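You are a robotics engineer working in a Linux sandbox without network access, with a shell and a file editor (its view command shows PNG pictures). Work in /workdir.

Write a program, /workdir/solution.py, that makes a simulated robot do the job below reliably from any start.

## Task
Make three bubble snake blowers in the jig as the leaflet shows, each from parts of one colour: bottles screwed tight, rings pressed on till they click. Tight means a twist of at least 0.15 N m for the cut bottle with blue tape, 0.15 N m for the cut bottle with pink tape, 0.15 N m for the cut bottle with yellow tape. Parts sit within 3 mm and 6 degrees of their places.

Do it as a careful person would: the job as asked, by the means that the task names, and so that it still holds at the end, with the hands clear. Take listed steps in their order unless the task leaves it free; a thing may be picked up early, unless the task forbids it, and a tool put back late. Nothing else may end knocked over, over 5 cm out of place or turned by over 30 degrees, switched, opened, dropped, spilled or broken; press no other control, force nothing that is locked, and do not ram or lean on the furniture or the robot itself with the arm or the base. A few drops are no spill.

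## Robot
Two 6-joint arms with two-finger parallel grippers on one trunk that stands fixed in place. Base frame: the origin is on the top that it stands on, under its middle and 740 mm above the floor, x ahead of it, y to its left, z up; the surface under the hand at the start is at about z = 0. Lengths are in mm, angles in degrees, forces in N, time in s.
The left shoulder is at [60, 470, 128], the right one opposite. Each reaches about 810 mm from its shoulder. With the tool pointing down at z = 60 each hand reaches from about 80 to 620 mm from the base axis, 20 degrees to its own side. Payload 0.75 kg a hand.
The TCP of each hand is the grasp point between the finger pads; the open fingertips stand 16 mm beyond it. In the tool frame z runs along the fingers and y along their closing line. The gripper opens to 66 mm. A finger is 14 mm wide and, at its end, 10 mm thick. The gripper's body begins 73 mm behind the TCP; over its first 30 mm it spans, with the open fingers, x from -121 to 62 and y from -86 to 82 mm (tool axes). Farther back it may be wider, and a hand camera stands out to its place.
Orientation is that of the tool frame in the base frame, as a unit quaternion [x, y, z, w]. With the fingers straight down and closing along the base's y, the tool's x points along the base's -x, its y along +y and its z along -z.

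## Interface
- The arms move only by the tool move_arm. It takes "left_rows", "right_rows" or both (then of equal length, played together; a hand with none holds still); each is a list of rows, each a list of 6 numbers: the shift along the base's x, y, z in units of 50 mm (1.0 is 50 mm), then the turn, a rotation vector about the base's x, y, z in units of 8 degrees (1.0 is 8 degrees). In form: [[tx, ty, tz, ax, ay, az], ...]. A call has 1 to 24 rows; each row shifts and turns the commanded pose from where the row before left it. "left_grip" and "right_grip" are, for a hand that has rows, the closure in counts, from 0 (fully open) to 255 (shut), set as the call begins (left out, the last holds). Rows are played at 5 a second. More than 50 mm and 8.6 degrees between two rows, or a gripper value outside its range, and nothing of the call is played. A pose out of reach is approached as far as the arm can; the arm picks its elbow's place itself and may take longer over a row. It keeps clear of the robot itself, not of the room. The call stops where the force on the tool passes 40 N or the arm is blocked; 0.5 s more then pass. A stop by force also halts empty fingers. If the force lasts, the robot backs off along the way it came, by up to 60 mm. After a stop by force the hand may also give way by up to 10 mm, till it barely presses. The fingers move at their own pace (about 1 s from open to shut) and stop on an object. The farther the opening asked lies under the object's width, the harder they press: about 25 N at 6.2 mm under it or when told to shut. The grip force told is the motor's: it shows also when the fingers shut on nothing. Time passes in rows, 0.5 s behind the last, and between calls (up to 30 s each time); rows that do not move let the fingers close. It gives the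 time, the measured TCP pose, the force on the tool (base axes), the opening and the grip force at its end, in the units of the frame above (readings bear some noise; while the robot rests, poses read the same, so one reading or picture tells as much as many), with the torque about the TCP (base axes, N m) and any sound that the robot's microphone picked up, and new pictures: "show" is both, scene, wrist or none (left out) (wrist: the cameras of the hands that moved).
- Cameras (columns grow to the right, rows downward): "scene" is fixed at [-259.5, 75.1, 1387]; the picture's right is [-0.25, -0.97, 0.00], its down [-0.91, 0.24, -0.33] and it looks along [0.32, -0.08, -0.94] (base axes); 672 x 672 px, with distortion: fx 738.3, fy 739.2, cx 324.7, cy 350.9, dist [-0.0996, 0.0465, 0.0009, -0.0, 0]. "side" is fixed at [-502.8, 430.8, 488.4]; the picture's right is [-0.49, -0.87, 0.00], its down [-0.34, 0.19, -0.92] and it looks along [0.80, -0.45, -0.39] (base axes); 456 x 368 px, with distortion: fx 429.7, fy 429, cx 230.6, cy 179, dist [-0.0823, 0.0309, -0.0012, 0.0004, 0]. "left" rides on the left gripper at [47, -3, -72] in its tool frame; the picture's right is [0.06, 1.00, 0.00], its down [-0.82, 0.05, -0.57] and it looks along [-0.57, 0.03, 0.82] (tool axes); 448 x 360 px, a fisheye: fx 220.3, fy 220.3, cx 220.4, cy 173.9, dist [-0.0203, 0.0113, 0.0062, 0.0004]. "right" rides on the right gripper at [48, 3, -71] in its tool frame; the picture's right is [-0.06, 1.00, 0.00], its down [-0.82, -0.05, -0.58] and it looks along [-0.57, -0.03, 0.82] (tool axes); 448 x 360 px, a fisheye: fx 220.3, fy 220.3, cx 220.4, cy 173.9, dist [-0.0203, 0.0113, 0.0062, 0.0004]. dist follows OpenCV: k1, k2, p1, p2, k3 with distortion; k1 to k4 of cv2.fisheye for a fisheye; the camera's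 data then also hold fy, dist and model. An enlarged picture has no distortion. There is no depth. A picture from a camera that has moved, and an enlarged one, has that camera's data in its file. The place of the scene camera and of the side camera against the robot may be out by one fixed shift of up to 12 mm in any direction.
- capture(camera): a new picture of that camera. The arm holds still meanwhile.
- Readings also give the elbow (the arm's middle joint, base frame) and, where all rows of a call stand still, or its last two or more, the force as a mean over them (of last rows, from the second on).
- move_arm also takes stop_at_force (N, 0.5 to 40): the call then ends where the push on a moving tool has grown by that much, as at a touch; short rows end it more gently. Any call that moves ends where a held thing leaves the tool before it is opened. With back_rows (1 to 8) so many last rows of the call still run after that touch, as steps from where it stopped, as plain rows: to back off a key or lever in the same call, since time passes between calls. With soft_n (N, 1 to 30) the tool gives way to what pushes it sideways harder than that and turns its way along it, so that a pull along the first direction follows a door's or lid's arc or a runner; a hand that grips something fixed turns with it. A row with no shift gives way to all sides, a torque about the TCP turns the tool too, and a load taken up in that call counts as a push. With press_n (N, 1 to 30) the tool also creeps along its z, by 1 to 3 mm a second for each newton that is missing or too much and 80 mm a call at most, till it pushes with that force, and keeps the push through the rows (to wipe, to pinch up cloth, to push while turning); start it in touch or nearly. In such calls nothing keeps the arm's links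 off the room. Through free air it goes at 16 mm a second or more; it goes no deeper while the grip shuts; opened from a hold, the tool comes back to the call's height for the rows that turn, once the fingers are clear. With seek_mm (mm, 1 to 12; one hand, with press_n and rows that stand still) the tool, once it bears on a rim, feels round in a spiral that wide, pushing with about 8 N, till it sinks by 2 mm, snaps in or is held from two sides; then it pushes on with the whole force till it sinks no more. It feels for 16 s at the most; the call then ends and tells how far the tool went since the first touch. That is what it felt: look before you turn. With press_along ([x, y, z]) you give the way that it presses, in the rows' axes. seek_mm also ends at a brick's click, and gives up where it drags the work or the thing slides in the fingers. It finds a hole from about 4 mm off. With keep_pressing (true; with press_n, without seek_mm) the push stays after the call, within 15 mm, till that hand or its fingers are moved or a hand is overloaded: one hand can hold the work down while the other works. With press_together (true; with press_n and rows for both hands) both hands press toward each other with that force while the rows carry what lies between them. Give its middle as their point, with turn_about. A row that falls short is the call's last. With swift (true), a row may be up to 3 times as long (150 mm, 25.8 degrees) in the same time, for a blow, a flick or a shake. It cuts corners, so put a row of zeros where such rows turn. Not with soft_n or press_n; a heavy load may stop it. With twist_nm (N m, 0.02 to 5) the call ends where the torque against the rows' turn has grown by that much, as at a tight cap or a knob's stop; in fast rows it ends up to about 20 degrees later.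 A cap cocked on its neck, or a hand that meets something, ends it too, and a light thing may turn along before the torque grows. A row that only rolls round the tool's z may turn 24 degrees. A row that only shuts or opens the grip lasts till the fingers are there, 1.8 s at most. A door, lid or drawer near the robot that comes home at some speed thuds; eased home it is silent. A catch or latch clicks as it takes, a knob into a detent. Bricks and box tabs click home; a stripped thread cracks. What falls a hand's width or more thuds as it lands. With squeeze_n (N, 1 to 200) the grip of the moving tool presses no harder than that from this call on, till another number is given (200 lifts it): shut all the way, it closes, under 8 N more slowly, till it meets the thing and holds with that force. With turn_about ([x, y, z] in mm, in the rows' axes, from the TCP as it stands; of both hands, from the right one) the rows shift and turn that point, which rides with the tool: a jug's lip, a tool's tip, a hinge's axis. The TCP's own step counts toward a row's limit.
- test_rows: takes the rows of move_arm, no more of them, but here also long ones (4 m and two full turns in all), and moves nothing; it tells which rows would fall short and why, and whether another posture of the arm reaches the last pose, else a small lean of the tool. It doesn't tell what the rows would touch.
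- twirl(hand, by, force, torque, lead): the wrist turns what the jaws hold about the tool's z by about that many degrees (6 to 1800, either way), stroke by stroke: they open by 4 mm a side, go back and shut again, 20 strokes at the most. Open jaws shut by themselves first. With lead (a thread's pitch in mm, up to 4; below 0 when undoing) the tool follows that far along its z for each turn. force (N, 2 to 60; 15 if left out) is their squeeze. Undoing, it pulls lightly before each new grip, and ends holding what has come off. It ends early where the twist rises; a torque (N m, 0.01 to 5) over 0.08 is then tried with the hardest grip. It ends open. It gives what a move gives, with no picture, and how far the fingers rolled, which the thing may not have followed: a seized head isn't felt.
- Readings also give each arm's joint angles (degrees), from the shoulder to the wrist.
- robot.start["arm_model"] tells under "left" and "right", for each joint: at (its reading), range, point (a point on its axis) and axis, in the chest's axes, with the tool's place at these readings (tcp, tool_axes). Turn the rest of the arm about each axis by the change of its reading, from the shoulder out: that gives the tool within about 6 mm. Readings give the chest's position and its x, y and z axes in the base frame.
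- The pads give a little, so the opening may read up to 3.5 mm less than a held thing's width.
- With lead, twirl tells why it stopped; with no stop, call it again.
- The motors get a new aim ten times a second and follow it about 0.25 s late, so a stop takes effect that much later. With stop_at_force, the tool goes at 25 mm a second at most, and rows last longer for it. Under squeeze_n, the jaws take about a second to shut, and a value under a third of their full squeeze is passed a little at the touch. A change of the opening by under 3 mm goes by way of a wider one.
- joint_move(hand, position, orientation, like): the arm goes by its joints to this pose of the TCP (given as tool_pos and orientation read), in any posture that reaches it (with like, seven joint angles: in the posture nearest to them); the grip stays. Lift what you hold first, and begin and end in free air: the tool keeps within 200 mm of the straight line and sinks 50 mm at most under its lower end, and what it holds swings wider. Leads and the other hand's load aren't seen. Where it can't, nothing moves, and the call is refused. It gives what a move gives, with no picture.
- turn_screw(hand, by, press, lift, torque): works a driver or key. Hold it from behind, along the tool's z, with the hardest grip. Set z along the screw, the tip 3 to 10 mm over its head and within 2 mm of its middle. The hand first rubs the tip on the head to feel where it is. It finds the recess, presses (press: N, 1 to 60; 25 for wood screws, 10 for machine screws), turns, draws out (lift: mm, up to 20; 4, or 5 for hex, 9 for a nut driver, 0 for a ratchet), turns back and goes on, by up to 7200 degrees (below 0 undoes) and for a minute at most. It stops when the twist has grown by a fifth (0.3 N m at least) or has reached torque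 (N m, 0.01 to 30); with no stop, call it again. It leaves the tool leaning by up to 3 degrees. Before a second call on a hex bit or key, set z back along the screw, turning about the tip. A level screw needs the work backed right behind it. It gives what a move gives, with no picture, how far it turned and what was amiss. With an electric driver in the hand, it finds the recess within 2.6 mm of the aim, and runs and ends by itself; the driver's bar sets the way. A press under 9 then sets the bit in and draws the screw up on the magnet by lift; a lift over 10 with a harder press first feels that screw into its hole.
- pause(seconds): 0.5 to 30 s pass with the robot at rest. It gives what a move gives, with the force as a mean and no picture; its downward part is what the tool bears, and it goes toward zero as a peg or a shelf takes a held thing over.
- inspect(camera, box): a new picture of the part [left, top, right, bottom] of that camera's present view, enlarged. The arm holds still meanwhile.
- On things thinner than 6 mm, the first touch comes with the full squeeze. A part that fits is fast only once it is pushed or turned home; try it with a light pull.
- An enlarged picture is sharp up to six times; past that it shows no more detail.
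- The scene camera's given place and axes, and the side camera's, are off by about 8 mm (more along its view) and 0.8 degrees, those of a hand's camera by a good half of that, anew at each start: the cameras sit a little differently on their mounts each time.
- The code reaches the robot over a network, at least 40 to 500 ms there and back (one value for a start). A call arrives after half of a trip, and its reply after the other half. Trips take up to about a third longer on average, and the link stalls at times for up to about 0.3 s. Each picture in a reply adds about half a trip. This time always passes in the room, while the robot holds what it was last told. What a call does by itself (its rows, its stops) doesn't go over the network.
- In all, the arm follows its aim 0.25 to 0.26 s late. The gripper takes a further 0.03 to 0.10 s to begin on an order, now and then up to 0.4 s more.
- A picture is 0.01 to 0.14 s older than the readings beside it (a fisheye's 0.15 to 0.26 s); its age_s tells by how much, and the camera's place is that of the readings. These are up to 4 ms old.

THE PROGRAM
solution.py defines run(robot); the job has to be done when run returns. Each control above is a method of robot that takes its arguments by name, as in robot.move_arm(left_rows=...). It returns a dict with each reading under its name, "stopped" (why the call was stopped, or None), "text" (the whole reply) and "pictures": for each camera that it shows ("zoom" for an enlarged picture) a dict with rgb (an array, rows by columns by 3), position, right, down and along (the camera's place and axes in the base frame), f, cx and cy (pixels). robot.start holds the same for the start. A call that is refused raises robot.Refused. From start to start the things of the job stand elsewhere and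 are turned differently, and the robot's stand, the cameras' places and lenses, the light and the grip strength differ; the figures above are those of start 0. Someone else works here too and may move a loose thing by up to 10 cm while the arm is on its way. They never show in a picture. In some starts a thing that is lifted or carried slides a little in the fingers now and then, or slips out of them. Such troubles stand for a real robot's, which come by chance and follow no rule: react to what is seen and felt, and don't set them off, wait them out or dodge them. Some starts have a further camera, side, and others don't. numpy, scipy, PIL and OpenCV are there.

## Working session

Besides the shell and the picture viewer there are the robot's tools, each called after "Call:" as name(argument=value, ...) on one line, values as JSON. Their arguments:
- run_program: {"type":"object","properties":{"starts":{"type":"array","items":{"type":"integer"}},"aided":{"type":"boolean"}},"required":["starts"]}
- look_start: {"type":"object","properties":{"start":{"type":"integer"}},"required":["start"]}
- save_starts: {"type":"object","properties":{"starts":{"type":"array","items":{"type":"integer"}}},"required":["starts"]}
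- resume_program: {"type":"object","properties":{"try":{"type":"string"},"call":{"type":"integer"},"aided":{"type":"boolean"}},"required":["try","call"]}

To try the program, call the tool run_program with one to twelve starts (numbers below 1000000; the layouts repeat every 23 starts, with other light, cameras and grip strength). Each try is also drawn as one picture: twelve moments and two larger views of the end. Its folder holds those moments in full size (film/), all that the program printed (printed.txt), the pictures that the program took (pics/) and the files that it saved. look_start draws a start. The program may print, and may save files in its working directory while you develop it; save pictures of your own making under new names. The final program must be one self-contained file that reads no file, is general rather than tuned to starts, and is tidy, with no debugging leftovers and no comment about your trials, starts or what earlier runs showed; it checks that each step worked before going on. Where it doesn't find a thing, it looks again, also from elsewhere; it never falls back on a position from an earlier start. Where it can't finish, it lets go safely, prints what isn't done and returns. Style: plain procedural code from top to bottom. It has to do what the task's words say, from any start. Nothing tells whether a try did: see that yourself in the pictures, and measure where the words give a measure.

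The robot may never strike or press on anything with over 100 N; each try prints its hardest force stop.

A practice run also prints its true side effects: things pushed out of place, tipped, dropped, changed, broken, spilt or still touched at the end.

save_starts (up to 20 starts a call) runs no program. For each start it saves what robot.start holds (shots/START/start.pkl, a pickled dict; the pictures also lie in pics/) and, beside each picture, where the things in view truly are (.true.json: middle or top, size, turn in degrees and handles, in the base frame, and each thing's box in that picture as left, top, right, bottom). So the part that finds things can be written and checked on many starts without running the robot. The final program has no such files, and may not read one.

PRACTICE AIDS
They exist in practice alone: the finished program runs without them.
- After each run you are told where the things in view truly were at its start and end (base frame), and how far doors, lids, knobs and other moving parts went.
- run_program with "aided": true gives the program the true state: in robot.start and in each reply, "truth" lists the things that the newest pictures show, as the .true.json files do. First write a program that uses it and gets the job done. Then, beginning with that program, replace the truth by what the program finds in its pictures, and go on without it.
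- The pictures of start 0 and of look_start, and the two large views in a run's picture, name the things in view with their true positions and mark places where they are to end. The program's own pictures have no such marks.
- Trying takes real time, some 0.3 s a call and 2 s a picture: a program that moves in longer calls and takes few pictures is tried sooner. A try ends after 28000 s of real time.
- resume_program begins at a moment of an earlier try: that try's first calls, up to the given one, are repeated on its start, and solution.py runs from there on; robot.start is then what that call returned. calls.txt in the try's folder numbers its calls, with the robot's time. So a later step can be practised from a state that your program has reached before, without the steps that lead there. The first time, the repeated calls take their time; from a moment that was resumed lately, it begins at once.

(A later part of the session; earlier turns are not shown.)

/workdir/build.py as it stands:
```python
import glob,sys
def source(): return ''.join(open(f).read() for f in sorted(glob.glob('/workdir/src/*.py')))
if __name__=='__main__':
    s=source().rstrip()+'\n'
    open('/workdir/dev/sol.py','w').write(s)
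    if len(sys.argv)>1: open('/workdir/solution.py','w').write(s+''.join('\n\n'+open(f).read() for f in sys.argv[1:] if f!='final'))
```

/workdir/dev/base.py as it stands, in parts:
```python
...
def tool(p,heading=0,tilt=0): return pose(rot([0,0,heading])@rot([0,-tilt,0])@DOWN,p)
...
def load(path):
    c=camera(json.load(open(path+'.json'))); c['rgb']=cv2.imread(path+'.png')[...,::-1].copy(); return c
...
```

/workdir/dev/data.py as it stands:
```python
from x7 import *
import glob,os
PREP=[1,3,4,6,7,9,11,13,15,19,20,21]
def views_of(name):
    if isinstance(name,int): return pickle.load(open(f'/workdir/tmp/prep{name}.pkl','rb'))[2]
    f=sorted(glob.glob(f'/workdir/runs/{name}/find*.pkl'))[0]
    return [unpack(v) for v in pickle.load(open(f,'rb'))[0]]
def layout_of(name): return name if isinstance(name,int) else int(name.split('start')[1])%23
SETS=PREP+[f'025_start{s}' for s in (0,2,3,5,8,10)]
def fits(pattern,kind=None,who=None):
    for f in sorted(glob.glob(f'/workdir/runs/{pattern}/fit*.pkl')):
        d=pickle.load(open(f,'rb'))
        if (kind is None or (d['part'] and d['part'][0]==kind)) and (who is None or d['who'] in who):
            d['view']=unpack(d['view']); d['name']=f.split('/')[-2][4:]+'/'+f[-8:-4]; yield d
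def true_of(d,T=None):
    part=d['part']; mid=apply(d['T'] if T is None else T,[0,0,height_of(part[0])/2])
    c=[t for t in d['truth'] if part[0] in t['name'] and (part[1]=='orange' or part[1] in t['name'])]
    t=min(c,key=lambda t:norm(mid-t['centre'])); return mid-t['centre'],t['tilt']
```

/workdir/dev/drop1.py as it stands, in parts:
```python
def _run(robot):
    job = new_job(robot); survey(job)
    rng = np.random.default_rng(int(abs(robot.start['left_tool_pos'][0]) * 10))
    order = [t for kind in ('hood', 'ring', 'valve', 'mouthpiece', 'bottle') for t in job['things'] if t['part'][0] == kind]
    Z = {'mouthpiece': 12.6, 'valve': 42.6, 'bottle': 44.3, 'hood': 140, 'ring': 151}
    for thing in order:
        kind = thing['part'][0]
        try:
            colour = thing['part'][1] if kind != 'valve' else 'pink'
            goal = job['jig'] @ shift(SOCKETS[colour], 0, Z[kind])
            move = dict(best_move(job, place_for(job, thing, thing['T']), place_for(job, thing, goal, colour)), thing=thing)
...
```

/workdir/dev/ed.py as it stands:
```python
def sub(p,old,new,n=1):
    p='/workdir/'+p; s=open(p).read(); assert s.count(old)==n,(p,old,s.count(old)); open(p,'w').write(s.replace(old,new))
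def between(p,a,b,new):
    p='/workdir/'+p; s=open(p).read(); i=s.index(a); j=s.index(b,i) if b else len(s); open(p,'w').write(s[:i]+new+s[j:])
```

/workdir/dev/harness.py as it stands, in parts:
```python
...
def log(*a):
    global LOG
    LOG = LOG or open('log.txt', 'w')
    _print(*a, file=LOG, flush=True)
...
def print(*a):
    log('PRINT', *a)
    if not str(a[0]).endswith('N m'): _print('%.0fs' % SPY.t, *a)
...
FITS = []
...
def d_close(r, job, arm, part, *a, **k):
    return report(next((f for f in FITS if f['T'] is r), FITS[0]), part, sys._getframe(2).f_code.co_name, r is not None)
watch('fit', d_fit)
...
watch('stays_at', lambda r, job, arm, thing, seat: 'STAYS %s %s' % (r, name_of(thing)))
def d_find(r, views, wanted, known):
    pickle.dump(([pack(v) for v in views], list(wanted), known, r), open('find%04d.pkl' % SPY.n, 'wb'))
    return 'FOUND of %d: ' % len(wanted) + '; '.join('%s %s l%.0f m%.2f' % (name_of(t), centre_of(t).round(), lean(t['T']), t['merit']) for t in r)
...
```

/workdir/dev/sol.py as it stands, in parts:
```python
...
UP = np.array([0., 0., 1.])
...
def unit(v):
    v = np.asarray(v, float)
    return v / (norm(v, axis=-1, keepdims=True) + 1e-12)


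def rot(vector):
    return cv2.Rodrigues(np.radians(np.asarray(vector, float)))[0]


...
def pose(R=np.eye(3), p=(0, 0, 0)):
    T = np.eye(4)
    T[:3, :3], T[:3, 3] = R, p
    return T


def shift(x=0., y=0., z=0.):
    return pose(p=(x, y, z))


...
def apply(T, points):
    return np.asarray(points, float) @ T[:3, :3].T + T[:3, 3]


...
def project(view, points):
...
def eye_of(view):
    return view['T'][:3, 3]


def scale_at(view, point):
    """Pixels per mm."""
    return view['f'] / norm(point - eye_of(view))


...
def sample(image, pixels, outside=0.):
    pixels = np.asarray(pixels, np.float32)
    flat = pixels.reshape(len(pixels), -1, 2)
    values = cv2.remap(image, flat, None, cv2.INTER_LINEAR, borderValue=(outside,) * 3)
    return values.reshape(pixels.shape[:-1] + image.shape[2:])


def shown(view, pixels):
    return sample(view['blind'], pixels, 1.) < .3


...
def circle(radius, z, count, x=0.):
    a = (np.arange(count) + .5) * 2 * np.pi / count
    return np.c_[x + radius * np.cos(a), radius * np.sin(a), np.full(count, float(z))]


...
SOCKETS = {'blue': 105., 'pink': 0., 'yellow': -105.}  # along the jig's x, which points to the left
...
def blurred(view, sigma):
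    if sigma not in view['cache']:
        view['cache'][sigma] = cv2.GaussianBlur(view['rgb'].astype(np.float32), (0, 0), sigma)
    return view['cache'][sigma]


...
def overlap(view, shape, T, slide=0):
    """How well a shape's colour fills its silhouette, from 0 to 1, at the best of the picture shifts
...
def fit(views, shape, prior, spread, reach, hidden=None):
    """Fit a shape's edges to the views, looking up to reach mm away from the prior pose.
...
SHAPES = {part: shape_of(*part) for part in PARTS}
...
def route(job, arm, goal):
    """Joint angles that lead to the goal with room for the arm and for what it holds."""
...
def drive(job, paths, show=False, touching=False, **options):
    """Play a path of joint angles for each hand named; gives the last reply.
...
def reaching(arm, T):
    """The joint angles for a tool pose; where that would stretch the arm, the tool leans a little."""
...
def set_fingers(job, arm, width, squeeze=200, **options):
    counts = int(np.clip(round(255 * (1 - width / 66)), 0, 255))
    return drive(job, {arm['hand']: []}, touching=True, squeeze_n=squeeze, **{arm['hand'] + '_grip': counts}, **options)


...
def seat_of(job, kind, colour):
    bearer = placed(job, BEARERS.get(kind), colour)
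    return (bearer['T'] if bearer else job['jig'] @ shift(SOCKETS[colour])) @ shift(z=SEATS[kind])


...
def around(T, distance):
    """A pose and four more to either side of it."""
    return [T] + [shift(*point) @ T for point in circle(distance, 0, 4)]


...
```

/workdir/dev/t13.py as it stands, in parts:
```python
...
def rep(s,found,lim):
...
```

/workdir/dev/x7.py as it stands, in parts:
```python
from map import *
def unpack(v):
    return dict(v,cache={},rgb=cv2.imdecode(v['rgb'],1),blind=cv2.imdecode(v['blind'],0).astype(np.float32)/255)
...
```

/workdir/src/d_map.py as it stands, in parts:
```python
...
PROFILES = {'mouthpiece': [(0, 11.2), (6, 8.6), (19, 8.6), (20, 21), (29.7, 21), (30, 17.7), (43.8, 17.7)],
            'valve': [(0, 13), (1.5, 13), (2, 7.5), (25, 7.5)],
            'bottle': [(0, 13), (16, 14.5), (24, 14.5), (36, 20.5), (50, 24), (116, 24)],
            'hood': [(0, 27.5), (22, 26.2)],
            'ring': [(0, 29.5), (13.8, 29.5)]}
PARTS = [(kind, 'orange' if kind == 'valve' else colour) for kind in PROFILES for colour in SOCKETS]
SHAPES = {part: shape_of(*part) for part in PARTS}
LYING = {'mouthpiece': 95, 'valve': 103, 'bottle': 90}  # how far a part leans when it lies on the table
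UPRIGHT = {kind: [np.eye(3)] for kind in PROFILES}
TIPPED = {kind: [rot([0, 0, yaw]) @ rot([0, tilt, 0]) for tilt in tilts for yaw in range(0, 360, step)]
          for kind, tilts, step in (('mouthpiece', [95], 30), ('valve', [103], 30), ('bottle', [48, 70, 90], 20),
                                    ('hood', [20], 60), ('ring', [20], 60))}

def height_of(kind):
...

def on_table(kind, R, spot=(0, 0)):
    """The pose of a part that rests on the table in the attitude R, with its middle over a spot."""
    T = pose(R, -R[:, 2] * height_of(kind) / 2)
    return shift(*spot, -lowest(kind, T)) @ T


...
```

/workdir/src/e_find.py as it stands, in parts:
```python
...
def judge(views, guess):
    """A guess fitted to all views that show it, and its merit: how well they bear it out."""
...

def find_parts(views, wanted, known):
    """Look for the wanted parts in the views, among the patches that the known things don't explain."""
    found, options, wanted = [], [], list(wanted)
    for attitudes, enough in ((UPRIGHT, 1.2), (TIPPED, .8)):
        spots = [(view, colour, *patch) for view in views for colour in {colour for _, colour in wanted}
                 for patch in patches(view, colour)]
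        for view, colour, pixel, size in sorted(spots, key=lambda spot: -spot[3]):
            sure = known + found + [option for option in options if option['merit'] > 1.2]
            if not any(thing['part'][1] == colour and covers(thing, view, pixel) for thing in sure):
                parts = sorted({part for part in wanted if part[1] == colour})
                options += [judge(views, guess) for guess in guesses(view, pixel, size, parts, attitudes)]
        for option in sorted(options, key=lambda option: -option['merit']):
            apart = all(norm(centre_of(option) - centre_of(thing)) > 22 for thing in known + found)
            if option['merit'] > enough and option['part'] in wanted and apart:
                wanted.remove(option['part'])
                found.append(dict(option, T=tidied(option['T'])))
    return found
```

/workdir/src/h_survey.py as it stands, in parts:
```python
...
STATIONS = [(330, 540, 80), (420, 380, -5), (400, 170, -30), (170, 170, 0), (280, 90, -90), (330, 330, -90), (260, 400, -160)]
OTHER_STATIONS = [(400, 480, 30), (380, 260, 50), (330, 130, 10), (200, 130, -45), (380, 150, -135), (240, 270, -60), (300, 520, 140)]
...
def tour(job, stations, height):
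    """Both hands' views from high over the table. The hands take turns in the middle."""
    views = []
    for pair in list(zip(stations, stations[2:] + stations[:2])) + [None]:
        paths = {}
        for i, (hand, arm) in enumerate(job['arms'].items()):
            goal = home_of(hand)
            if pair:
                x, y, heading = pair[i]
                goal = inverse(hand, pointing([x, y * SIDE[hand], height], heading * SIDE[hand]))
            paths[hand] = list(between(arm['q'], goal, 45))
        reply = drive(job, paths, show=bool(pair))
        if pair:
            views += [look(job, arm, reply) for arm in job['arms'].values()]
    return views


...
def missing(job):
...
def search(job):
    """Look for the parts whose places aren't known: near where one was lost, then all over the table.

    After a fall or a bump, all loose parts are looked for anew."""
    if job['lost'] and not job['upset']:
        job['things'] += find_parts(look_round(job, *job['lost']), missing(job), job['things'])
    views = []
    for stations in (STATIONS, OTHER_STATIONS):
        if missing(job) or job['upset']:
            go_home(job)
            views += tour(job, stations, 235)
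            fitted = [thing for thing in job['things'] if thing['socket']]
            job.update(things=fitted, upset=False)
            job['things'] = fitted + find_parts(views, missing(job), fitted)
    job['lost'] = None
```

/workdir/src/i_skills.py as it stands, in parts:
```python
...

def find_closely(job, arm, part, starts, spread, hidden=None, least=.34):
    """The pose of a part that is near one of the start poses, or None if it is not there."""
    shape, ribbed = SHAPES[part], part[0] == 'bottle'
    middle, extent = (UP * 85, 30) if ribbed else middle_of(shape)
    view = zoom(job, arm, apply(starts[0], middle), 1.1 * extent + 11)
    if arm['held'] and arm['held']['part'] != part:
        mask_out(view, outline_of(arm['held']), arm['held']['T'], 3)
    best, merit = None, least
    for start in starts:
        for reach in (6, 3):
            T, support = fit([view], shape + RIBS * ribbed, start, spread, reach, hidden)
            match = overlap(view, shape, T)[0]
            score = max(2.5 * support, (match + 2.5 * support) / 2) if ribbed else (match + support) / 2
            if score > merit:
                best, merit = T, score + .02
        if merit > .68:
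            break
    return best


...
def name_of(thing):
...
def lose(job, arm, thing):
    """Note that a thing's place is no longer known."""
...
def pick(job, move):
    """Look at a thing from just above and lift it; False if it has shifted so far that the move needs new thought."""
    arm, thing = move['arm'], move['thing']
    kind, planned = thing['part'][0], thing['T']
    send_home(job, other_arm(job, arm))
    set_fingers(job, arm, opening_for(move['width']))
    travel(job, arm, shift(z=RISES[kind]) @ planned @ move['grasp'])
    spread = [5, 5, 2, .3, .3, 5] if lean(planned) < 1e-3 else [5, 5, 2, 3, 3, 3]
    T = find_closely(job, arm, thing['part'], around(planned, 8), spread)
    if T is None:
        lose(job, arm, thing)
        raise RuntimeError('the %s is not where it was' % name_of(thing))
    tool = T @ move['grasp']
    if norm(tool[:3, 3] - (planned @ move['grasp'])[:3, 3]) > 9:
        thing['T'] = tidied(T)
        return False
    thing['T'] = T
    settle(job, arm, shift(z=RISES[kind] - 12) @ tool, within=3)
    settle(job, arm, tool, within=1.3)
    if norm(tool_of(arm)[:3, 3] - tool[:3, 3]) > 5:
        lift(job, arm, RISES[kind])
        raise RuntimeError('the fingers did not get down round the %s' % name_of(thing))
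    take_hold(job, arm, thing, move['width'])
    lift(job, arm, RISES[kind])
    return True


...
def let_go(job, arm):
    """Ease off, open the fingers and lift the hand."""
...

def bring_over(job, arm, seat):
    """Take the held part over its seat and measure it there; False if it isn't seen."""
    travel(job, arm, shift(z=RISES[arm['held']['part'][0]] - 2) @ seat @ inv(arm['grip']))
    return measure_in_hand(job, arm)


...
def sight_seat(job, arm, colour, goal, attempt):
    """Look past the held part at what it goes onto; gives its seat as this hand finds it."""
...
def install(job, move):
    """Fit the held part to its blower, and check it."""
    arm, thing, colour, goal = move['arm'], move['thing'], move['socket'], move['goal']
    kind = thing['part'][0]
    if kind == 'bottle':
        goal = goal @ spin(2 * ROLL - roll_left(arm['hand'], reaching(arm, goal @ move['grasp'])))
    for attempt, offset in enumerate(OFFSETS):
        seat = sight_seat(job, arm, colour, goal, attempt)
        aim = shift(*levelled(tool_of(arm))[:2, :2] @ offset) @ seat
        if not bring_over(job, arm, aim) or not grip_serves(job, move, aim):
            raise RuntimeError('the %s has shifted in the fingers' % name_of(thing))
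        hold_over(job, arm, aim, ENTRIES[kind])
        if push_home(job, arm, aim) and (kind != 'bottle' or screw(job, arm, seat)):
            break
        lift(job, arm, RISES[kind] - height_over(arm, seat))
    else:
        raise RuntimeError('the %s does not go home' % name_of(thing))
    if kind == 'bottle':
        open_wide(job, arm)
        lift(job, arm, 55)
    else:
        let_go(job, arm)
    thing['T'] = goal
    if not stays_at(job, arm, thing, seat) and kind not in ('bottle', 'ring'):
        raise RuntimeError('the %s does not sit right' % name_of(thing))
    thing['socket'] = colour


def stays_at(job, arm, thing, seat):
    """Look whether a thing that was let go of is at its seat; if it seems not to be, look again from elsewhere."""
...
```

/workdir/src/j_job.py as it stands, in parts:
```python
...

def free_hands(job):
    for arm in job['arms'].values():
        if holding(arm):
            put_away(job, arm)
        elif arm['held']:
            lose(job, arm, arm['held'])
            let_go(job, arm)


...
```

View /workdir/tmp/m.png

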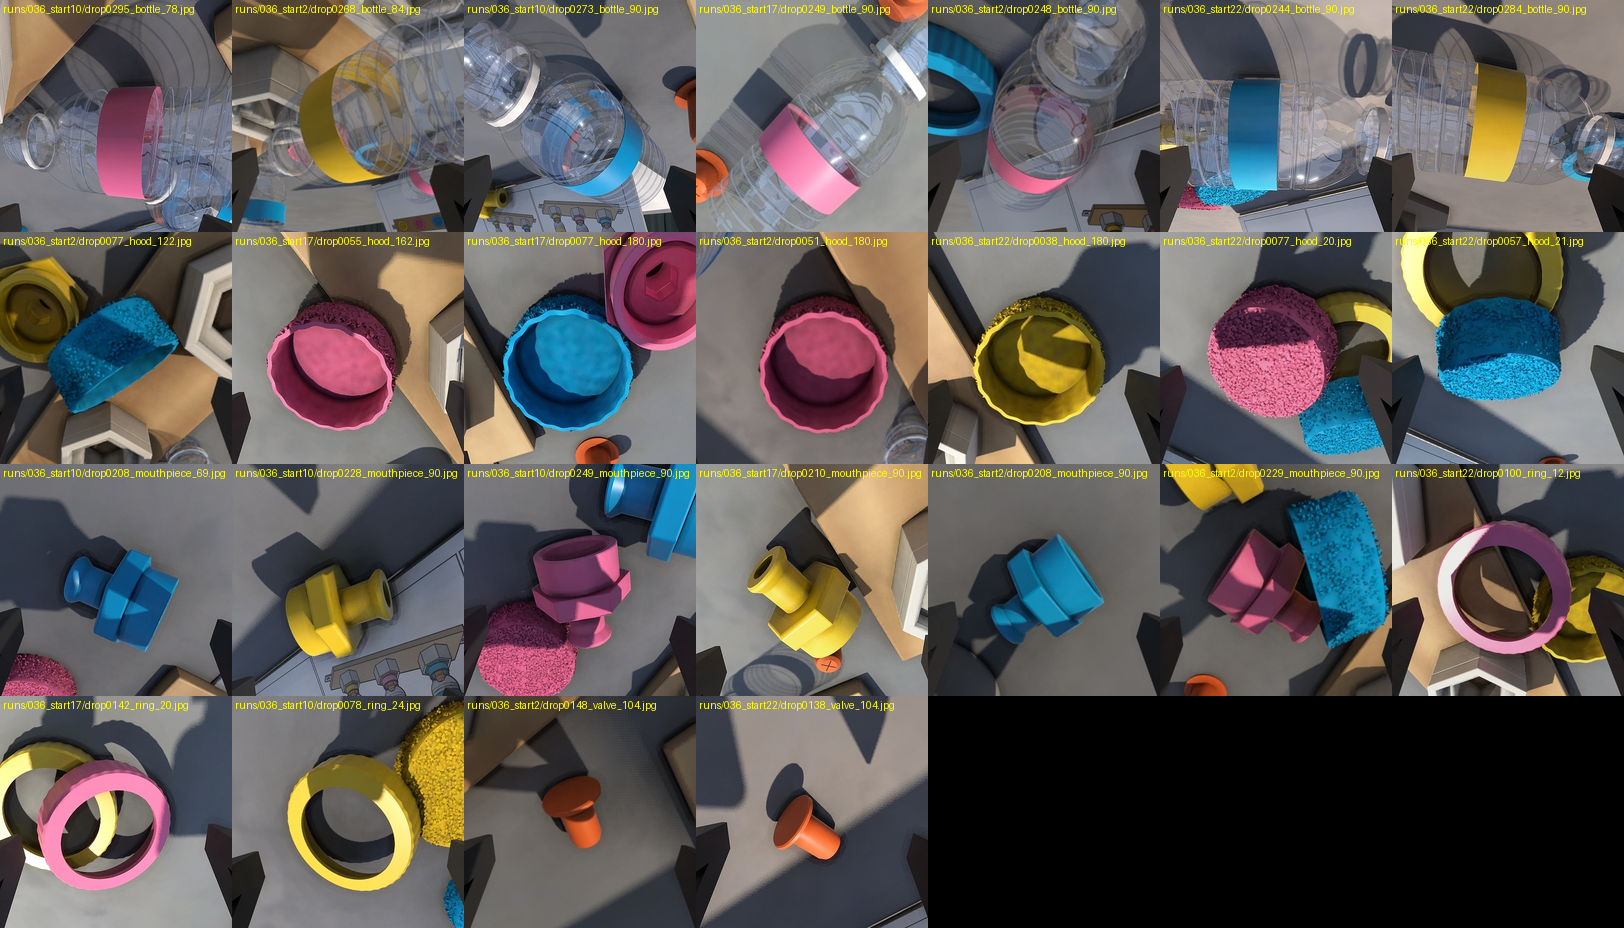

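```bash
cd /workdir
cat > dev/t18.py <<'E'
from data import *
def rough(view,T,z):
    P=apply(T,np.vstack([circle(r,z,int(3*r)) for r in range(4,21,2)])); px=project(view,P); ok=shown(view,px)
    s=scale_at(view,P[0])
    a,b=(np.log(blurred(view,round(k*s,1)).max(-1)+20) for k in (.2,.7))
    return np.median(np.abs(sample(a-b,px))[ok]),ok.mean()
R=[]
for d in list(fits('03[15]*','hood',['pick']))+list(fits('027*','hood',['pick'])):
    if d['ok']: R.append(rough(d['view'],d['T'],22)[0])
print('upright',len(R),np.percentile(R,[0,5,25,50,100]).round(4).tolist())
for f in sorted(glob.glob('/workdir/runs/036*/drop*.pkl')):
    v,t,part=pickle.load(open(f,'rb')); v=unpack(v)
    if part[0]=='hood':
        T0=shift(*t['centre'])@shift(z=-11)
        T,s=max((fit([v],SHAPES[part],S,[5,5,2,3,3,5],6) for S in around(T0,8)),key=lambda f:f[1])
        print(f[-20:],t['tilt'],'sup %.2f match %.2f rough %.4f'%(s,overlap(v,SHAPES[part],T)[0],rough(v,T,22)[0]))
E
cd dev; OMP_NUM_THREADS=1 python3 t18.py
```

```text
upright 51 [0.0316, 0.0334, 0.0406, 0.0468, 0.0657]
start10/drop0027.pkl 0 sup 0.44 match 0.97 rough 0.0494
start10/drop0048.pkl 0 sup 0.47 match 0.97 rough 0.0504
start17/drop0029.pkl 0 sup 0.48 match 0.97 rough 0.0435
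start17/drop0055.pkl 162 sup 0.29 match 0.93 rough 0.0060
start17/drop0077.pkl 180 sup 0.28 match 0.93 rough 0.0065
_start2/drop0027.pkl 0 sup 0.39 match 0.98 rough 0.0410
_start2/drop0051.pkl 180 sup 0.30 match 0.94 rough 0.0078
_start2/drop0077.pkl 122 sup 0.18 match 0.65 rough 0.0177
start22/drop0038.pkl 180 sup 0.44 match 0.95 rough 0.0147
start22/drop0057.pkl 21 sup 0.44 match 0.97 rough 0.0468
start22/drop0077.pkl 20 sup 0.25 match 0.93 rough 0.0381
```

```bash
cd /workdir && cat > dev/t19.py <<'E'
from data import *
def rough(view,T,z):
    P=apply(T,np.vstack([circle(r,z,int(3*r)) for r in range(4,21,2)])); px=project(view,P); ok=shown(view,px)
    s=scale_at(view,P[0])
    a,b=(np.log(blurred(view,round(k*s,1)).max(-1)+20) for k in (.2,.7))
    return np.median(np.abs(sample(a-b,px))[ok]) if ok.any() else 0,ok.mean(),unit(eye_of(view)-P[0])@T[:3,2],s
if sys.argv[1]=='hood':
  for who in ('measure_in_hand','stays_at','sight_seat'):
    R=np.array([rough(d['view'],d['T'],22) for p in ('03[15]*','027*') for d in fits(p,'hood',[who]) if d['ok']])
    print(who,len(R),np.percentile(R[:,0],[0,5,25,50,100]).round(4).tolist(),R[np.argsort(R[:,0])[:3]].round(3).tolist())
else:
  R=[]
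  for p in ('03[15]*','027*'):
    for d in fits(p,'ring',['pick']):
        sh=SHAPES[d['part']]; v=d['view']; sc=[]
        for T0 in (d['T'],d['T']@pose(rot([0,180,0]),UP*13.8)):
            T,s=fit([v],sh,T0,d['spread'],4); sc.append((s+overlap(v,sh,T)[0])/2)
        R.append(sc[0]-sc[1])
  print(len(R),np.percentile(R,[0,5,25,50,100]).round(3).tolist())
E
cd dev; (OMP_NUM_THREADS=1 python3 t19.py hood & OMP_NUM_THREADS=1 python3 t19.py ring; wait)
```

```text
measure_in_hand 51 [0.032, 0.0358, 0.0476, 0.0551, 0.0665] [[0.032, 0.997, 0.993, 4.857], [0.033, 1.0, 0.999, 5.152], [0.035, 1.0, 0.997, 4.808]]
stays_at 51 [0.0231, 0.0344, 0.0418, 0.0494, 0.0763] [[0.023, 1.0, 0.673, 4.146], [0.033, 1.0, 1.0, 5.402], [0.033, 1.0, 0.997, 5.196]]
sight_seat 57 [0.0301, 0.0407, 0.0454, 0.0517, 0.0841] [[0.03, 1.0, 0.792, 3.164], [0.034, 1.0, 0.963, 5.51], [0.039, 0.546, 0.969, 4.609]]
54 [-0.047, -0.009, 0.02, 0.048, 0.119]
```

```bash
cd /workdir && grep -h "turned by" runs/02[67]*/log.txt runs/03*/log.txt | sed 's/.*turned by //' | awk '{print $1, $7}' | sort -n | awk '{a[NR]=$0} END{print NR; print a[1]" | "a[2]" | "a[3]" | "a[int(NR/2)]" | "a[NR-2]" | "a[NR-1]" | "a[NR]}'; grep -h "turned by" runs/02[67]*/log.txt runs/03*/log.txt | sed 's/.*twist of //' | sort -n | awk '{a[NR]=$1} END{print a[1],a[2],a[3],a[int(NR/2)],a[NR-1],a[NR]}'
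python3 - <<'E'
import sys; sys.path.insert(0,'dev')
from ed import *
sub('src/d_map.py','''LYING = {'mouthpiece': 95, 'valve': 103, 'bottle': 90}''','''LYING = {'mouthpiece': 92, 'valve': 103, 'bottle': 90, 'hood': 93}''')
sub('src/d_map.py','''          for kind, tilts, step in (('mouthpiece', [95], 30), ('valve', [103], 30), ('bottle', [48, 70, 90], 20),
                                    ('hood', [20], 60), ('ring', [20], 60))}''','''          for kind, tilts, step in (('mouthpiece', [68, 92, 170], 30), ('valve', [103], 30), ('bottle', [48, 70, 90], 20),
                                    ('hood', [20, 55, 93], 30), ('ring', [20, 50, 90], 30))}''')
sub('src/d_map.py','''def on_table(kind''','''def turned_over(kind, T):
    return T @ pose(rot([0, 180, 0]), UP * height_of(kind))


def on_table(kind''')
sub('src/e_find.py','''def find_parts(views, wanted, known):
    """Look for the wanted parts in the views, among the patches that the known things don't explain."""
    found, options, wanted = [], [], list(wanted)
''','''def find_parts(views, wanted, known, hints=()):
    """Look for the wanted parts in the views: at the hints, and among the patches that the known things don't explain."""
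    found, options, wanted = [], [judge(views, hint) for hint in hints], list(wanted)
''')
sub('src/h_survey.py','''    views = []
    for stations in (STATIONS, OTHER_STATIONS):
        if missing(job) or job['upset']:''','''    views, loose = [], [thing for thing in job['things'] if not thing['socket']]
    for stations in (STATIONS, OTHER_STATIONS):
        if missing(job) or job['upset']:''')
sub('src/h_survey.py',"find_parts(views, missing(job), fitted)","find_parts(views, missing(job), fitted, loose)")
sub('dev/harness.py',"def d_find(r, views, wanted, known):","def d_find(r, views, wanted, known, hints=()):")
sub('src/i_skills.py','''def find_closely(''','''def right_way_round(view, T):
    """A hood's pose, told from its turned-over twin: its top is rough cloth, its inside smooth."""
    facing = unit(eye_of(view) - T[:3, 3]) @ T[:3, 2]
    near = T if facing > 0 else turned_over('hood', T)
    pixels = project(view, apply(near, np.vstack([circle(radius, 22, 3 * radius) for radius in range(4, 21, 2)])))
    seen = shown(view, pixels)
    if abs(facing) < .4 or seen.mean() < .4:
        return T
    fine, coarse = (np.log(blurred(view, round(size * scale_at(view, T[:3, 3]), 1)).max(-1) + 20) for size in (.2, .7))
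    return near if np.median(np.abs(sample(fine - coarse, pixels))[seen]) > .018 else turned_over('hood', near)


def find_closely(''')
sub('src/i_skills.py','''        if merit > .68:
            break
    return best
''','''        if merit > .68:
            break
    return right_way_round(view, best) if part[0] == 'hood' and best is not None else best
''')
sub('src/i_skills.py','''    if norm(tool[:3, 3] - (planned @ move['grasp'])[:3, 3]) > 9:''','''    if norm(tool[:3, 3] - (planned @ move['grasp'])[:3, 3]) > 9 or T[:3, 2] @ planned[:3, 2] < 0:''')
sub('src/i_skills.py','''        seat = sight_seat(job, arm, colour, goal, attempt)
''','''        seat = sight_seat(job, arm, colour, goal, attempt)
        thing['bound'] = colour, seat
''')
sub('src/j_job.py','''        elif arm['held']:
            lose(job, arm, arm['held'])
            let_go(job, arm)
''','''        elif arm['held']:
            look_after(job, arm, arm['held'])
''')
sub('src/j_job.py','''def free_hands(job):''','''def look_after(job, arm, thing):
    """Look whether a part that has left the fingers fell into its seat. Only a valve is then as good as fitted."""
    colour, seat = thing.pop('bound', (None, None))
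    lose(job, arm, thing)
    let_go(job, arm)
    if colour and norm((seat - thing['T'])[:2, 3]) < 25 and stays_at(job, arm, thing, seat):
        thing.update(T=seat_of(job, thing['part'][0], colour), socket=colour if thing['part'][0] == 'valve' else None)
        job.update(things=job['things'] + [thing], lost=None, upset=False)


def free_hands(job):''')
sub('dev/harness.py',"next((f for f in FITS if f['T'] is r), FITS[0])","next((f for f in FITS if f['T'] is r), FITS[0] if r is None else dict(FITS[0], T=r))")
E
cat > dev/inject.py <<'E'
BUDGET = {'mouthpiece': 3, 'valve': 3}; STOP_AFTER = 'valve'
exec(open('/workdir/INJECT').read())
RNG = None
_travel = travel
def travel(job, arm, goal, **options):
    global RNG
    RNG = RNG or np.random.default_rng(int(abs(job['robot'].start['left_tool_pos'][0]) * 10) + SEED)
    who = sys._getframe(1).f_code.co_name; thing = arm['held']
    if thing and who in ('sight_seat', 'bring_over') and BUDGET.get(thing['part'][0], 0) > 0 and RNG.random() < (.55 if who == 'sight_seat' else .4):
        BUDGET[thing['part'][0]] -= 1
        path = route(job, arm, goal if np.ndim(goal) == 1 else reaching(arm, goal)); n = int(RNG.integers(len(path) // 3, len(path) + 1))
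        if n: drive(job, {arm['hand']: path[:n]})
        log('DROP', name_of(thing), who, thing['T'][:3, 3].round())
        drive(job, {arm['hand']: path[n:n + 2]}, **{arm['hand'] + '_grip': int(max(0, 255 * (1 - (arm['span'] + 14) / 66)))}, squeeze_n=200)
        set_fingers(job, arm, 0, 12); job['upset'] = True
        raise RuntimeError('the held thing left the tool %d' % sum(BUDGET.values()))
    return _travel(job, arm, goal, **options)
_open_steps = open_steps
def open_steps(job):
    steps = _open_steps(job)
    return [] if steps and list(PROFILES).index(steps[0][0]) > list(PROFILES).index(STOP_AFTER) else steps
E
echo "SEED=0" > INJECT; python3 build.py dev/harness.py dev/inject.py; cat > dev/t20.py <<'E'
from t13 import *
import t13
for d in sorted(glob.glob('/workdir/runs/036*'))[int(sys.argv[1])::2]:
    vs,tr=pickle.load(open(d+'/after.pkl','rb')); views=[unpack(v) for v in vs]
    th=[]
    for t in tr:
        k=[k for k in PROFILES if k in t['name']]; c=[c for c in SOCKETS if c in t['name']]
        th.append(dict(t,part=(k[0] if k else 'peg',c[0] if c else 'orange')))
    t13.truth=lambda s: th
    t0=time.time(); found=find_parts(views,PARTS,[])
    print(d[-7:],'%.0fs'%(time.time()-t0),len(th),*rep(0,found,1.1),sep='\n   ',flush=True)
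E
cd dev; (OMP_NUM_THREADS=1 python3 t20.py 0 & OMP_NUM_THREADS=1 python3 t20.py 1; wait)
```

```text
68
736 0.45 | 737 0.32 | 737 0.42 | 756 0.40 | 834 0.29 | 857 0.25 | 858 0.33
0.23 0.24 0.24 0.35 0.48 0.54
start10
   73s
   16
   MISS valve-orange [489  76  13] t0
   MISS mouthpiece-pink [192 133  19] t90
start17
   231s
   16
   hood-blue [229 116  11] err [ 6 -1  1] t180/10 m1.48 s0.58
   hood-pink [363 -36  19] err [ 9  0 -2] t162/9 m1.44 s0.55
   bottle-pink [268 257  24] err [ 8  2 -1] t90/88 m1.04 s0.47
_start2
   192s
   16
   mouthpiece-blue [71 82 19] err [2 0 4] t90/159 m1.24 s0.59
   hood-pink [375  50  11] err [-4  0  0] t180/6 m1.30 s0.45
   MISS bottle-yellow [319 153  62] t84
start22
   162s
   16
   hood-yellow [235  85  11] err [ 2 -1  4] t180/10 m1.28 s0.51
   bottle-blue [415 107  24] err [ 3 -3  0] t90/88 m1.03 s0.43
   MISS ring-yellow [415  22   7] t0
   FALSE ring-yellow [391 468  39] t88 m1.01 s0.55
```

```bash
cd /workdir && python3 - <<'E'
import sys; sys.path.insert(0,'dev')
from ed import *
sub('src/d_map.py',"[68, 92, 170], 30)","[68, 92], 30)")
sub('src/d_map.py','''('ring', [20, 50, 90], 30))}
''','''('ring', [20, 50, 90], 30))}
for upended in ('mouthpiece', 'bottle'):
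    TIPPED[upended].append(rot([0, 180, 0]))
''')
E
python3 build.py dev/harness.py dev/inject.py
```

```text
(no output)
```

Call:
run_program(starts=[51,54,57,62,64,69], aided=true)

```text
start 51: the program ran to its end; ended at 1368 s after 586 calls; force stops 0; side effects: none; picture: runs/037_start51/film.png
truly, at the start (base frame, mm): blue mouthpiece middle [240.0, -24.0, 22.0], turned 1.0 degrees; one-way valve middle [244.0, 80.0, 13.0], turned 120.0 degrees; blue terry hood middle [331.0, -416.0, 11.0], turned 147.0 degrees; pink mouthpiece middle [86.0, -11.0, 22.0], turned -153.0 degrees; one-way valve middle [555.0, 301.0, 13.0], turned -36.0 degrees; pink terry hood middle [103.0, -599.0, 11.0], turned -106.0 degrees; yellow mouthpiece middle [223.0, 146.0, 22.0], turned -10.0 degrees; one-way valve middle [79.0, 102.0, 13.0], turned 9.0 degrees; yellow terry hood middle [216.0, -227.0, 11.0], turned 27.0 degrees; cut bottle with blue tape middle [366.0, -194.0, 58.0], turned 36.0 degrees; blue clamp ring middle [438.0, -311.0, 7.0], turned -38.0 degrees; cut bottle with pink tape middle [200.0, 288.0, 58.0], turned 96.0 degrees; pink clamp ring middle [439.0, -485.0, 7.0], turned -95.0 degrees; cut bottle with yellow tape middle [348.0, 261.0, 72.0], turned 110.0 degrees; yellow clamp ring middle [116.0, -183.0, 7.0], turned -158.0 degrees; peg board middle [323.0, 259.0, 17.0], turned -98.0 degrees
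truly, at the end (base frame, mm): blue mouthpiece middle [305.0, 5.0, 35.0], turned 30.0 degrees; one-way valve middle [304.0, 5.0, 56.0], turned -112.0 degrees; blue terry hood middle [336.0, -434.0, 11.0], turned 151.0 degrees; pink mouthpiece middle [305.0, -100.0, 35.0], turned 90.0 degrees; one-way valve middle [307.0, -204.0, 56.0], turned -173.0 degrees; pink terry hood middle [103.0, -599.0, 11.0], turned -106.0 degrees; yellow mouthpiece middle [306.0, -205.0, 35.0], turned -150.0 degrees; one-way valve middle [307.0, -100.0, 56.0], turned -95.0 degrees; yellow terry hood middle [149.0, 1.0, 11.0], turned 48.0 degrees; cut bottle with blue tape middle [366.0, -194.0, 58.0], turned 36.0 degrees; blue clamp ring middle [438.0, -311.0, 7.0], turned -38.0 degrees; cut bottle with pink tape middle [200.0, 288.0, 58.0], turned 96.0 degrees; pink clamp ring middle [439.0, -485.0, 7.0], turned -95.0 degrees; cut bottle with yellow tape middle [348.0, 261.0, 72.0], turned 110.0 degrees; yellow clamp ring middle [116.0, -183.0, 7.0], turned -158.0 degrees; peg board middle [323.0, 259.0, 17.0], turned -98.0 degrees
91s the fingers did not get down round the blue mouthpiece
173s the held thing left the tool 5
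280s the held thing left the tool 4
398s the held thing left the tool 3
422s the fingers did not close on the yellow mouthpiece
480s the fingers did not close on the yellow mouthpiece
552s the yellow mouthpiece has slipped out of the fingers
562s no place for the right hand to look from
689s no way to fit a mouthpiece
851s the held thing left the tool 2
954s the held thing left the tool 1
1055s the held thing left the tool 0
1368s Not done: blue bottle, pink bottle, yellow bottle, blue hood, pink hood, yellow hood, blue ring, pink ring, yellow ring

start 54: the program ran to its end; ended at 1509 s after 353 calls; force stops 0; side effects: none; picture: runs/037_start54/film.png
truly, at the start (base frame, mm): blue mouthpiece middle [200.0, 318.0, 22.0], turned 74.0 degrees; one-way valve middle [528.0, 73.0, 13.0], turned -130.0 degrees; blue terry hood middle [95.0, -73.0, 11.0], turned 82.0 degrees; pink mouthpiece middle [332.0, 198.0, 22.0], turned 28.0 degrees; one-way valve middle [334.0, 318.0, 13.0], turned -3.0 degrees; pink terry hood middle [206.0, 34.0, 11.0], turned 161.0 degrees; yellow mouthpiece middle [343.0, 404.0, 22.0], turned -70.0 degrees; one-way valve middle [272.0, 117.0, 13.0], turned -138.0 degrees; yellow terry hood middle [188.0, -380.0, 11.0], turned 18.0 degrees; cut bottle with blue tape middle [134.0, 127.0, 58.0], turned -18.0 degrees; blue clamp ring middle [227.0, -199.0, 7.0], turned 69.0 degrees; cut bottle with pink tape middle [224.0, 233.0, 58.0], turned 34.0 degrees; pink clamp ring middle [360.0, -568.0, 7.0], turned -72.0 degrees; cut bottle with yellow tape middle [362.0, 103.0, 58.0], turned 30.0 degrees; yellow clamp ring middle [380.0, -154.0, 7.0], turned 3.0 degrees; peg board middle [414.0, 196.0, 17.0],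 turned -91.0 degrees
truly, at the end (base frame, mm): blue mouthpiece middle [305.0, 5.0, 35.0], turned 90.0 degrees; one-way valve middle [528.0, 73.0, 13.0], turned -130.0 degrees; blue terry hood middle [95.0, -73.0, 11.0], turned 82.0 degrees; pink mouthpiece middle [164.0, 13.0, 22.0], turned -32.0 degrees; one-way valve middle [334.0, 318.0, 13.0], turned -3.0 degrees; pink terry hood middle [206.0, 34.0, 11.0], turned 161.0 degrees; yellow mouthpiece middle [388.0, -152.0, 22.0], turned 48.0 degrees; one-way valve middle [272.0, 117.0, 13.0], turned -138.0 degrees; yellow terry hood middle [188.0, -380.0, 11.0], turned 18.0 degrees; cut bottle with blue tape middle [134.0, 127.0, 58.0], turned -18.0 degrees; blue clamp ring middle [227.0, -199.0, 7.0], turned 69.0 degrees; cut bottle with pink tape middle [224.0, 233.0, 58.0], turned 34.0 degrees; pink clamp ring middle [360.0, -568.0, 7.0], turned -72.0 degrees; cut bottle with yellow tape middle [472.0, -1.0, 24.0], turned 152.0 degrees; yellow clamp ring middle [384.0, -151.0, 7.0], turned 4.0 degrees; peg board middle [414.0, 196.0, 17.0], turned -91.0 degrees
92s the held thing left the tool 5
199s the held thing left the tool 4
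419s the held thing left the tool 3
955s the fingers did not close on the yellow mouthpiece
1093s no way to fit a mouthpiece
1232s no way to fit a mouthpiece
1371s no way to fit a mouthpiece
1509s no way to fit a mouthpiece
1509s Not done: pink mouthpiece, yellow mouthpiece, blue valve, pink valve, yellow valve, blue bottle, pink bottle, yellow bottle, blue hood, pink hood, yellow hood, blue ring, pink ring, yellow ring

start 57: the program ran to its end; ended at 759 s after 222 calls; force stops 0; side effects: none; picture: runs/037_start57/film.png
truly, at the start (base frame, mm): blue mouthpiece middle [299.0, 318.0, 22.0], turned -163.0 degrees; one-way valve middle [374.0, 23.0, 13.0], turned 13.0 degrees; blue terry hood middle [185.0, -189.0, 11.0], turned -139.0 degrees; pink mouthpiece middle [225.0, 496.0, 22.0], turned 76.0 degrees; one-way valve middle [443.0, 16.0, 13.0], turned -27.0 degrees; pink terry hood middle [145.0, -2.0, 11.0], turned -8.0 degrees; yellow mouthpiece middle [245.0, 407.0, 22.0], turned -137.0 degrees; one-way valve middle [245.0, 103.0, 13.0], turned 103.0 degrees; yellow terry hood middle [234.0, -418.0, 11.0], turned -129.0 degrees; cut bottle with blue tape middle [269.0, -41.0, 70.0], turned -77.0 degrees; blue clamp ring middle [46.0, -281.0, 7.0], turned -169.0 degrees; cut bottle with pink tape middle [438.0, -58.0, 58.0], turned 16.0 degrees; pink clamp ring middle [407.0, -257.0, 7.0], turned 36.0 degrees; cut bottle with yellow tape middle [469.0, 346.0, 72.0], turned -55.0 degrees; yellow clamp ring middle [325.0, -426.0, 7.0], turned -90.0 degrees; peg board middle [440.0, 319.0, 17.0], turned -112.0 degrees
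truly, at the end (base frame, mm): 
92s the held thing left the tool 5
258s the held thing left the tool 4
372s the held thing left the tool 3
479s the fingers did not close on the yellow mouthpiece
563s no way to fit a mouthpiece
618s no way to fit a mouthpiece
688s no way to fit a mouthpiece
759s no way to fit a mouthpiece
759s Not done: yellow mouthpiece, blue valve, pink valve, yellow valve, blue bottle, pink bottle, yellow bottle, blue hood, pink hood, yellow hood, blue ring, pink ring, yellow ring

start 62: the program ran to its end; ended at 734 s after 313 calls; force stops 0; side effects: none; picture: runs/037_start62/film.png
truly, at the start (base frame, mm): blue mouthpiece middle [202.0, 269.0, 22.0], turned -14.0 degrees; one-way valve middle [180.0, 106.0, 13.0], turned 136.0 degrees; blue terry hood middle [147.0, -149.0, 11.0], turned 34.0 degrees; pink mouthpiece middle [163.0, -4.0, 22.0], turned -125.0 degrees; one-way valve middle [125.0, 262.0, 13.0], turned -82.0 degrees; pink terry hood middle [14.0, -115.0, 11.0], turned -163.0 degrees; yellow mouthpiece middle [376.0, -111.0, 22.0], turned -63.0 degrees; one-way valve middle [454.0, 239.0, 13.0], turned 63.0 degrees; yellow terry hood middle [449.0, -400.0, 11.0], turned -57.0 degrees; cut bottle with blue tape middle [290.0, 348.0, 58.0], turned 170.0 degrees; blue clamp ring middle [334.0, -371.0, 7.0], turned 120.0 degrees; cut bottle with pink tape middle [342.0, 86.0, 58.0], turned 1.0 degrees; pink clamp ring middle [228.0, -496.0, 7.0], turned 169.0 degrees; cut bottle with yellow tape middle [219.0, 181.0, 58.0], turned 71.0 degrees; yellow clamp ring middle [229.0, -291.0, 7.0], turned 167.0 degrees; peg board middle [365.0, 240.0, 17.0], turned -90.0 degrees
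truly, at the end (base frame, mm): blue mouthpiece middle [295.0, 310.0, 19.0], turned 142.0 degrees; one-way valve middle [180.0, 106.0, 13.0], turned 136.0 degrees; blue terry hood middle [147.0, -149.0, 11.0], turned 34.0 degrees; pink mouthpiece middle [239.0, -105.0, 34.0], turned -145.0 degrees; one-way valve middle [125.0, 262.0, 13.0], turned -82.0 degrees; pink terry hood middle [14.0, -115.0, 11.0], turned -163.0 degrees; yellow mouthpiece middle [384.0, -185.0, 19.0], turned -68.0 degrees; one-way valve middle [454.0, 239.0, 13.0], turned 63.0 degrees; yellow terry hood middle [449.0, -400.0, 11.0], turned -57.0 degrees; cut bottle with blue tape middle [290.0, 348.0, 58.0], turned 170.0 degrees; blue clamp ring middle [334.0, -371.0, 7.0], turned 120.0 degrees; cut bottle with pink tape middle [342.0, 86.0, 58.0], turned 1.0 degrees; pink clamp ring middle [228.0, -496.0, 7.0], turned 169.0 degrees; cut bottle with yellow tape middle [219.0, 181.0, 58.0], turned 71.0 degrees; yellow clamp ring middle [229.0, -291.0, 7.0], turned 167.0 degrees; peg board middle [365.0, 240.0, 17.0], turned -90.0 degrees
167s the held thing left the tool 5
292s the held thing left the tool 4
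330s the held thing left the tool 3
422s the fingers did not close on the pink mouthpiece
552s the yellow mouthpiece does not go home
605s the fingers did not close on the pink mouthpiece
649s the fingers did not close on the yellow mouthpiece
690s the fingers did not close on the pink mouthpiece
724s the fingers did not close on the pink mouthpiece
734s Not done: blue mouthpiece, pink mouthpiece, yellow mouthpiece, blue valve, pink valve, yellow valve, blue bottle, pink bottle, yellow bottle, blue hood, pink hood, yellow hood, blue ring, pink ring, yellow ring

start 64: the program ran to its end; ended at 1502 s after 462 calls; force stops 0; side effects: none; picture: runs/037_start64/film.png
truly, at the start (base frame, mm): blue mouthpiece middle [339.0, 79.0, 22.0], turned -119.0 degrees; one-way valve middle [123.0, 137.0, 13.0], turned -25.0 degrees; blue terry hood middle [391.0, -437.0, 11.0], turned 66.0 degrees; pink mouthpiece middle [306.0, 415.0, 22.0], turned -1.0 degrees; one-way valve middle [432.0, 72.0, 13.0], turned -69.0 degrees; pink terry hood middle [287.0, -454.0, 11.0], turned 59.0 degrees; yellow mouthpiece middle [447.0, -20.0, 22.0], turned 82.0 degrees; one-way valve middle [239.0, 265.0, 13.0], turned -120.0 degrees; yellow terry hood middle [141.0, -202.0, 11.0], turned -23.0 degrees; cut bottle with blue tape middle [199.0, 40.0, 58.0], turned 130.0 degrees; blue clamp ring middle [333.0, -573.0, 7.0], turned -47.0 degrees; cut bottle with pink tape middle [217.0, 381.0, 58.0], turned 6.0 degrees; pink clamp ring middle [233.0, -108.0, 7.0], turned -57.0 degrees; cut bottle with yellow tape middle [474.0, 320.0, 58.0], turned 4.0 degrees; yellow clamp ring middle [531.0, -476.0, 7.0], turned 148.0 degrees; leaflet middle [623.0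, -95.0, 133.0], turned -89.0 degrees
truly, at the end (base frame, mm): blue mouthpiece middle [304.0, 5.0, 35.0], turned -30.0 degrees; one-way valve middle [303.0, 5.0, 56.0], turned -19.0 degrees; blue terry hood middle [391.0, -437.0, 11.0], turned 66.0 degrees; pink mouthpiece middle [305.0, -100.0, 35.0], turned -90.0 degrees; one-way valve middle [304.0, -206.0, 56.0], turned -61.0 degrees; pink terry hood middle [287.0, -454.0, 11.0], turned 59.0 degrees; yellow mouthpiece middle [304.0, -205.0, 35.0], turned 150.0 degrees; one-way valve middle [360.0, -78.0, 13.0], turned -26.0 degrees; yellow terry hood middle [141.0, -202.0, 11.0], turned -23.0 degrees; cut bottle with blue tape middle [199.0, 40.0, 58.0], turned 130.0 degrees; blue clamp ring middle [333.0, -573.0, 7.0], turned -47.0 degrees; cut bottle with pink tape middle [217.0, 381.0, 58.0], turned 6.0 degrees; pink clamp ring middle [232.0, -108.0, 7.0], turned -57.0 degrees; cut bottle with yellow tape middle [474.0, 320.0, 58.0], turned 4.0 degrees; yellow clamp ring middle [531.0, -476.0, 7.0], turned 148.0 degrees; peg board middle [422.0, 232.0, 17.0], turned -87.0 degrees
107s the held thing left the tool 5
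243s the held thing left the tool 4
434s the held thing left the tool 3
528s the pink mouthpiece is not where it was
943s the held thing left the tool 2
1109s the held thing left the tool 1
1222s the held thing left the tool 0
1278s no way to fit a valve
1353s no way to fit a valve
1428s no way to fit a valve
1502s no way to fit a valve
1502s Not done: pink valve, blue bottle, pink bottle, yellow bottle, blue hood, pink hood, yellow hood, blue ring, pink ring, yellow ring

start 69: the program ran to its end; ended at 1251 s after 516 calls; force stops 0; side effects: none; picture: runs/037_start69/film.png
truly, at the start (base frame, mm): blue mouthpiece middle [224.0, 190.0, 22.0], turned -105.0 degrees; one-way valve middle [369.0, -151.0, 13.0], turned 167.0 degrees; blue terry hood middle [492.0, -384.0, 11.0], turned -91.0 degrees; pink mouthpiece middle [267.0, 257.0, 22.0], turned -156.0 degrees; one-way valve middle [148.0, -60.0, 13.0], turned 31.0 degrees; pink terry hood middle [233.0, -104.0, 11.0], turned -154.0 degrees; yellow mouthpiece middle [92.0, 251.0, 22.0], turned -29.0 degrees; one-way valve middle [264.0, 114.0, 13.0], turned -115.0 degrees; yellow terry hood middle [269.0, -562.0, 11.0], turned 32.0 degrees; cut bottle with blue tape middle [488.0, 256.0, 58.0], turned 62.0 degrees; blue clamp ring middle [217.0, -196.0, 7.0], turned -90.0 degrees; cut bottle with pink tape middle [397.0, 62.0, 58.0], turned 50.0 degrees; pink clamp ring middle [184.0, -377.0, 7.0], turned 130.0 degrees; cut bottle with yellow tape middle [398.0, 143.0, 72.0], turned -126.0 degrees; yellow clamp ring middle [420.0, -247.0, 7.0], turned 65.0 degrees; leaflet middle [626.0, -12.0, 133.0], turned -83.0 degrees
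truly, at the end (base frame, mm): blue mouthpiece middle [305.0, 5.0, 35.0], turned 150.0 degrees; one-way valve middle [306.0, -99.0, 56.0], turned -108.0 degrees; blue terry hood middle [492.0, -384.0, 11.0], turned -91.0 degrees; pink mouthpiece middle [305.0, -100.0, 35.0], turned 150.0 degrees; one-way valve middle [305.0, -206.0, 56.0], turned -2.0 degrees; pink terry hood middle [233.0, -104.0, 11.0], turned -154.0 degrees; yellow mouthpiece middle [305.0, -206.0, 35.0], turned -30.0 degrees; one-way valve middle [304.0, 6.0, 56.0], turned -101.0 degrees; yellow terry hood middle [269.0, -562.0, 11.0], turned 32.0 degrees; cut bottle with blue tape middle [488.0, 256.0, 58.0], turned 62.0 degrees; blue clamp ring middle [217.0, -196.0, 7.0], turned -90.0 degrees; cut bottle with pink tape middle [397.0, 62.0, 58.0], turned 50.0 degrees; pink clamp ring middle [184.0, -377.0, 7.0], turned 130.0 degrees; cut bottle with yellow tape middle [398.0, 143.0, 72.0], turned -126.0 degrees; yellow clamp ring middle [420.0, -247.0, 7.0], turned 65.0 degrees; peg board middle [384.0, 220.0, 17.0], turned -98.0 degrees
91s the held thing left the tool 5
202s the held thing left the tool 4
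327s the held thing left the tool 3
455s the fingers did not close on the pink mouthpiece
510s the pink mouthpiece has shifted in the fingers
841s the held thing left the tool 2
946s the held thing left the tool 1
1048s the held thing left the tool 0
1250s Not done: blue bottle, pink bottle, yellow bottle, blue hood, pink hood, yellow hood, blue ring, pink ring, yellow ring
```

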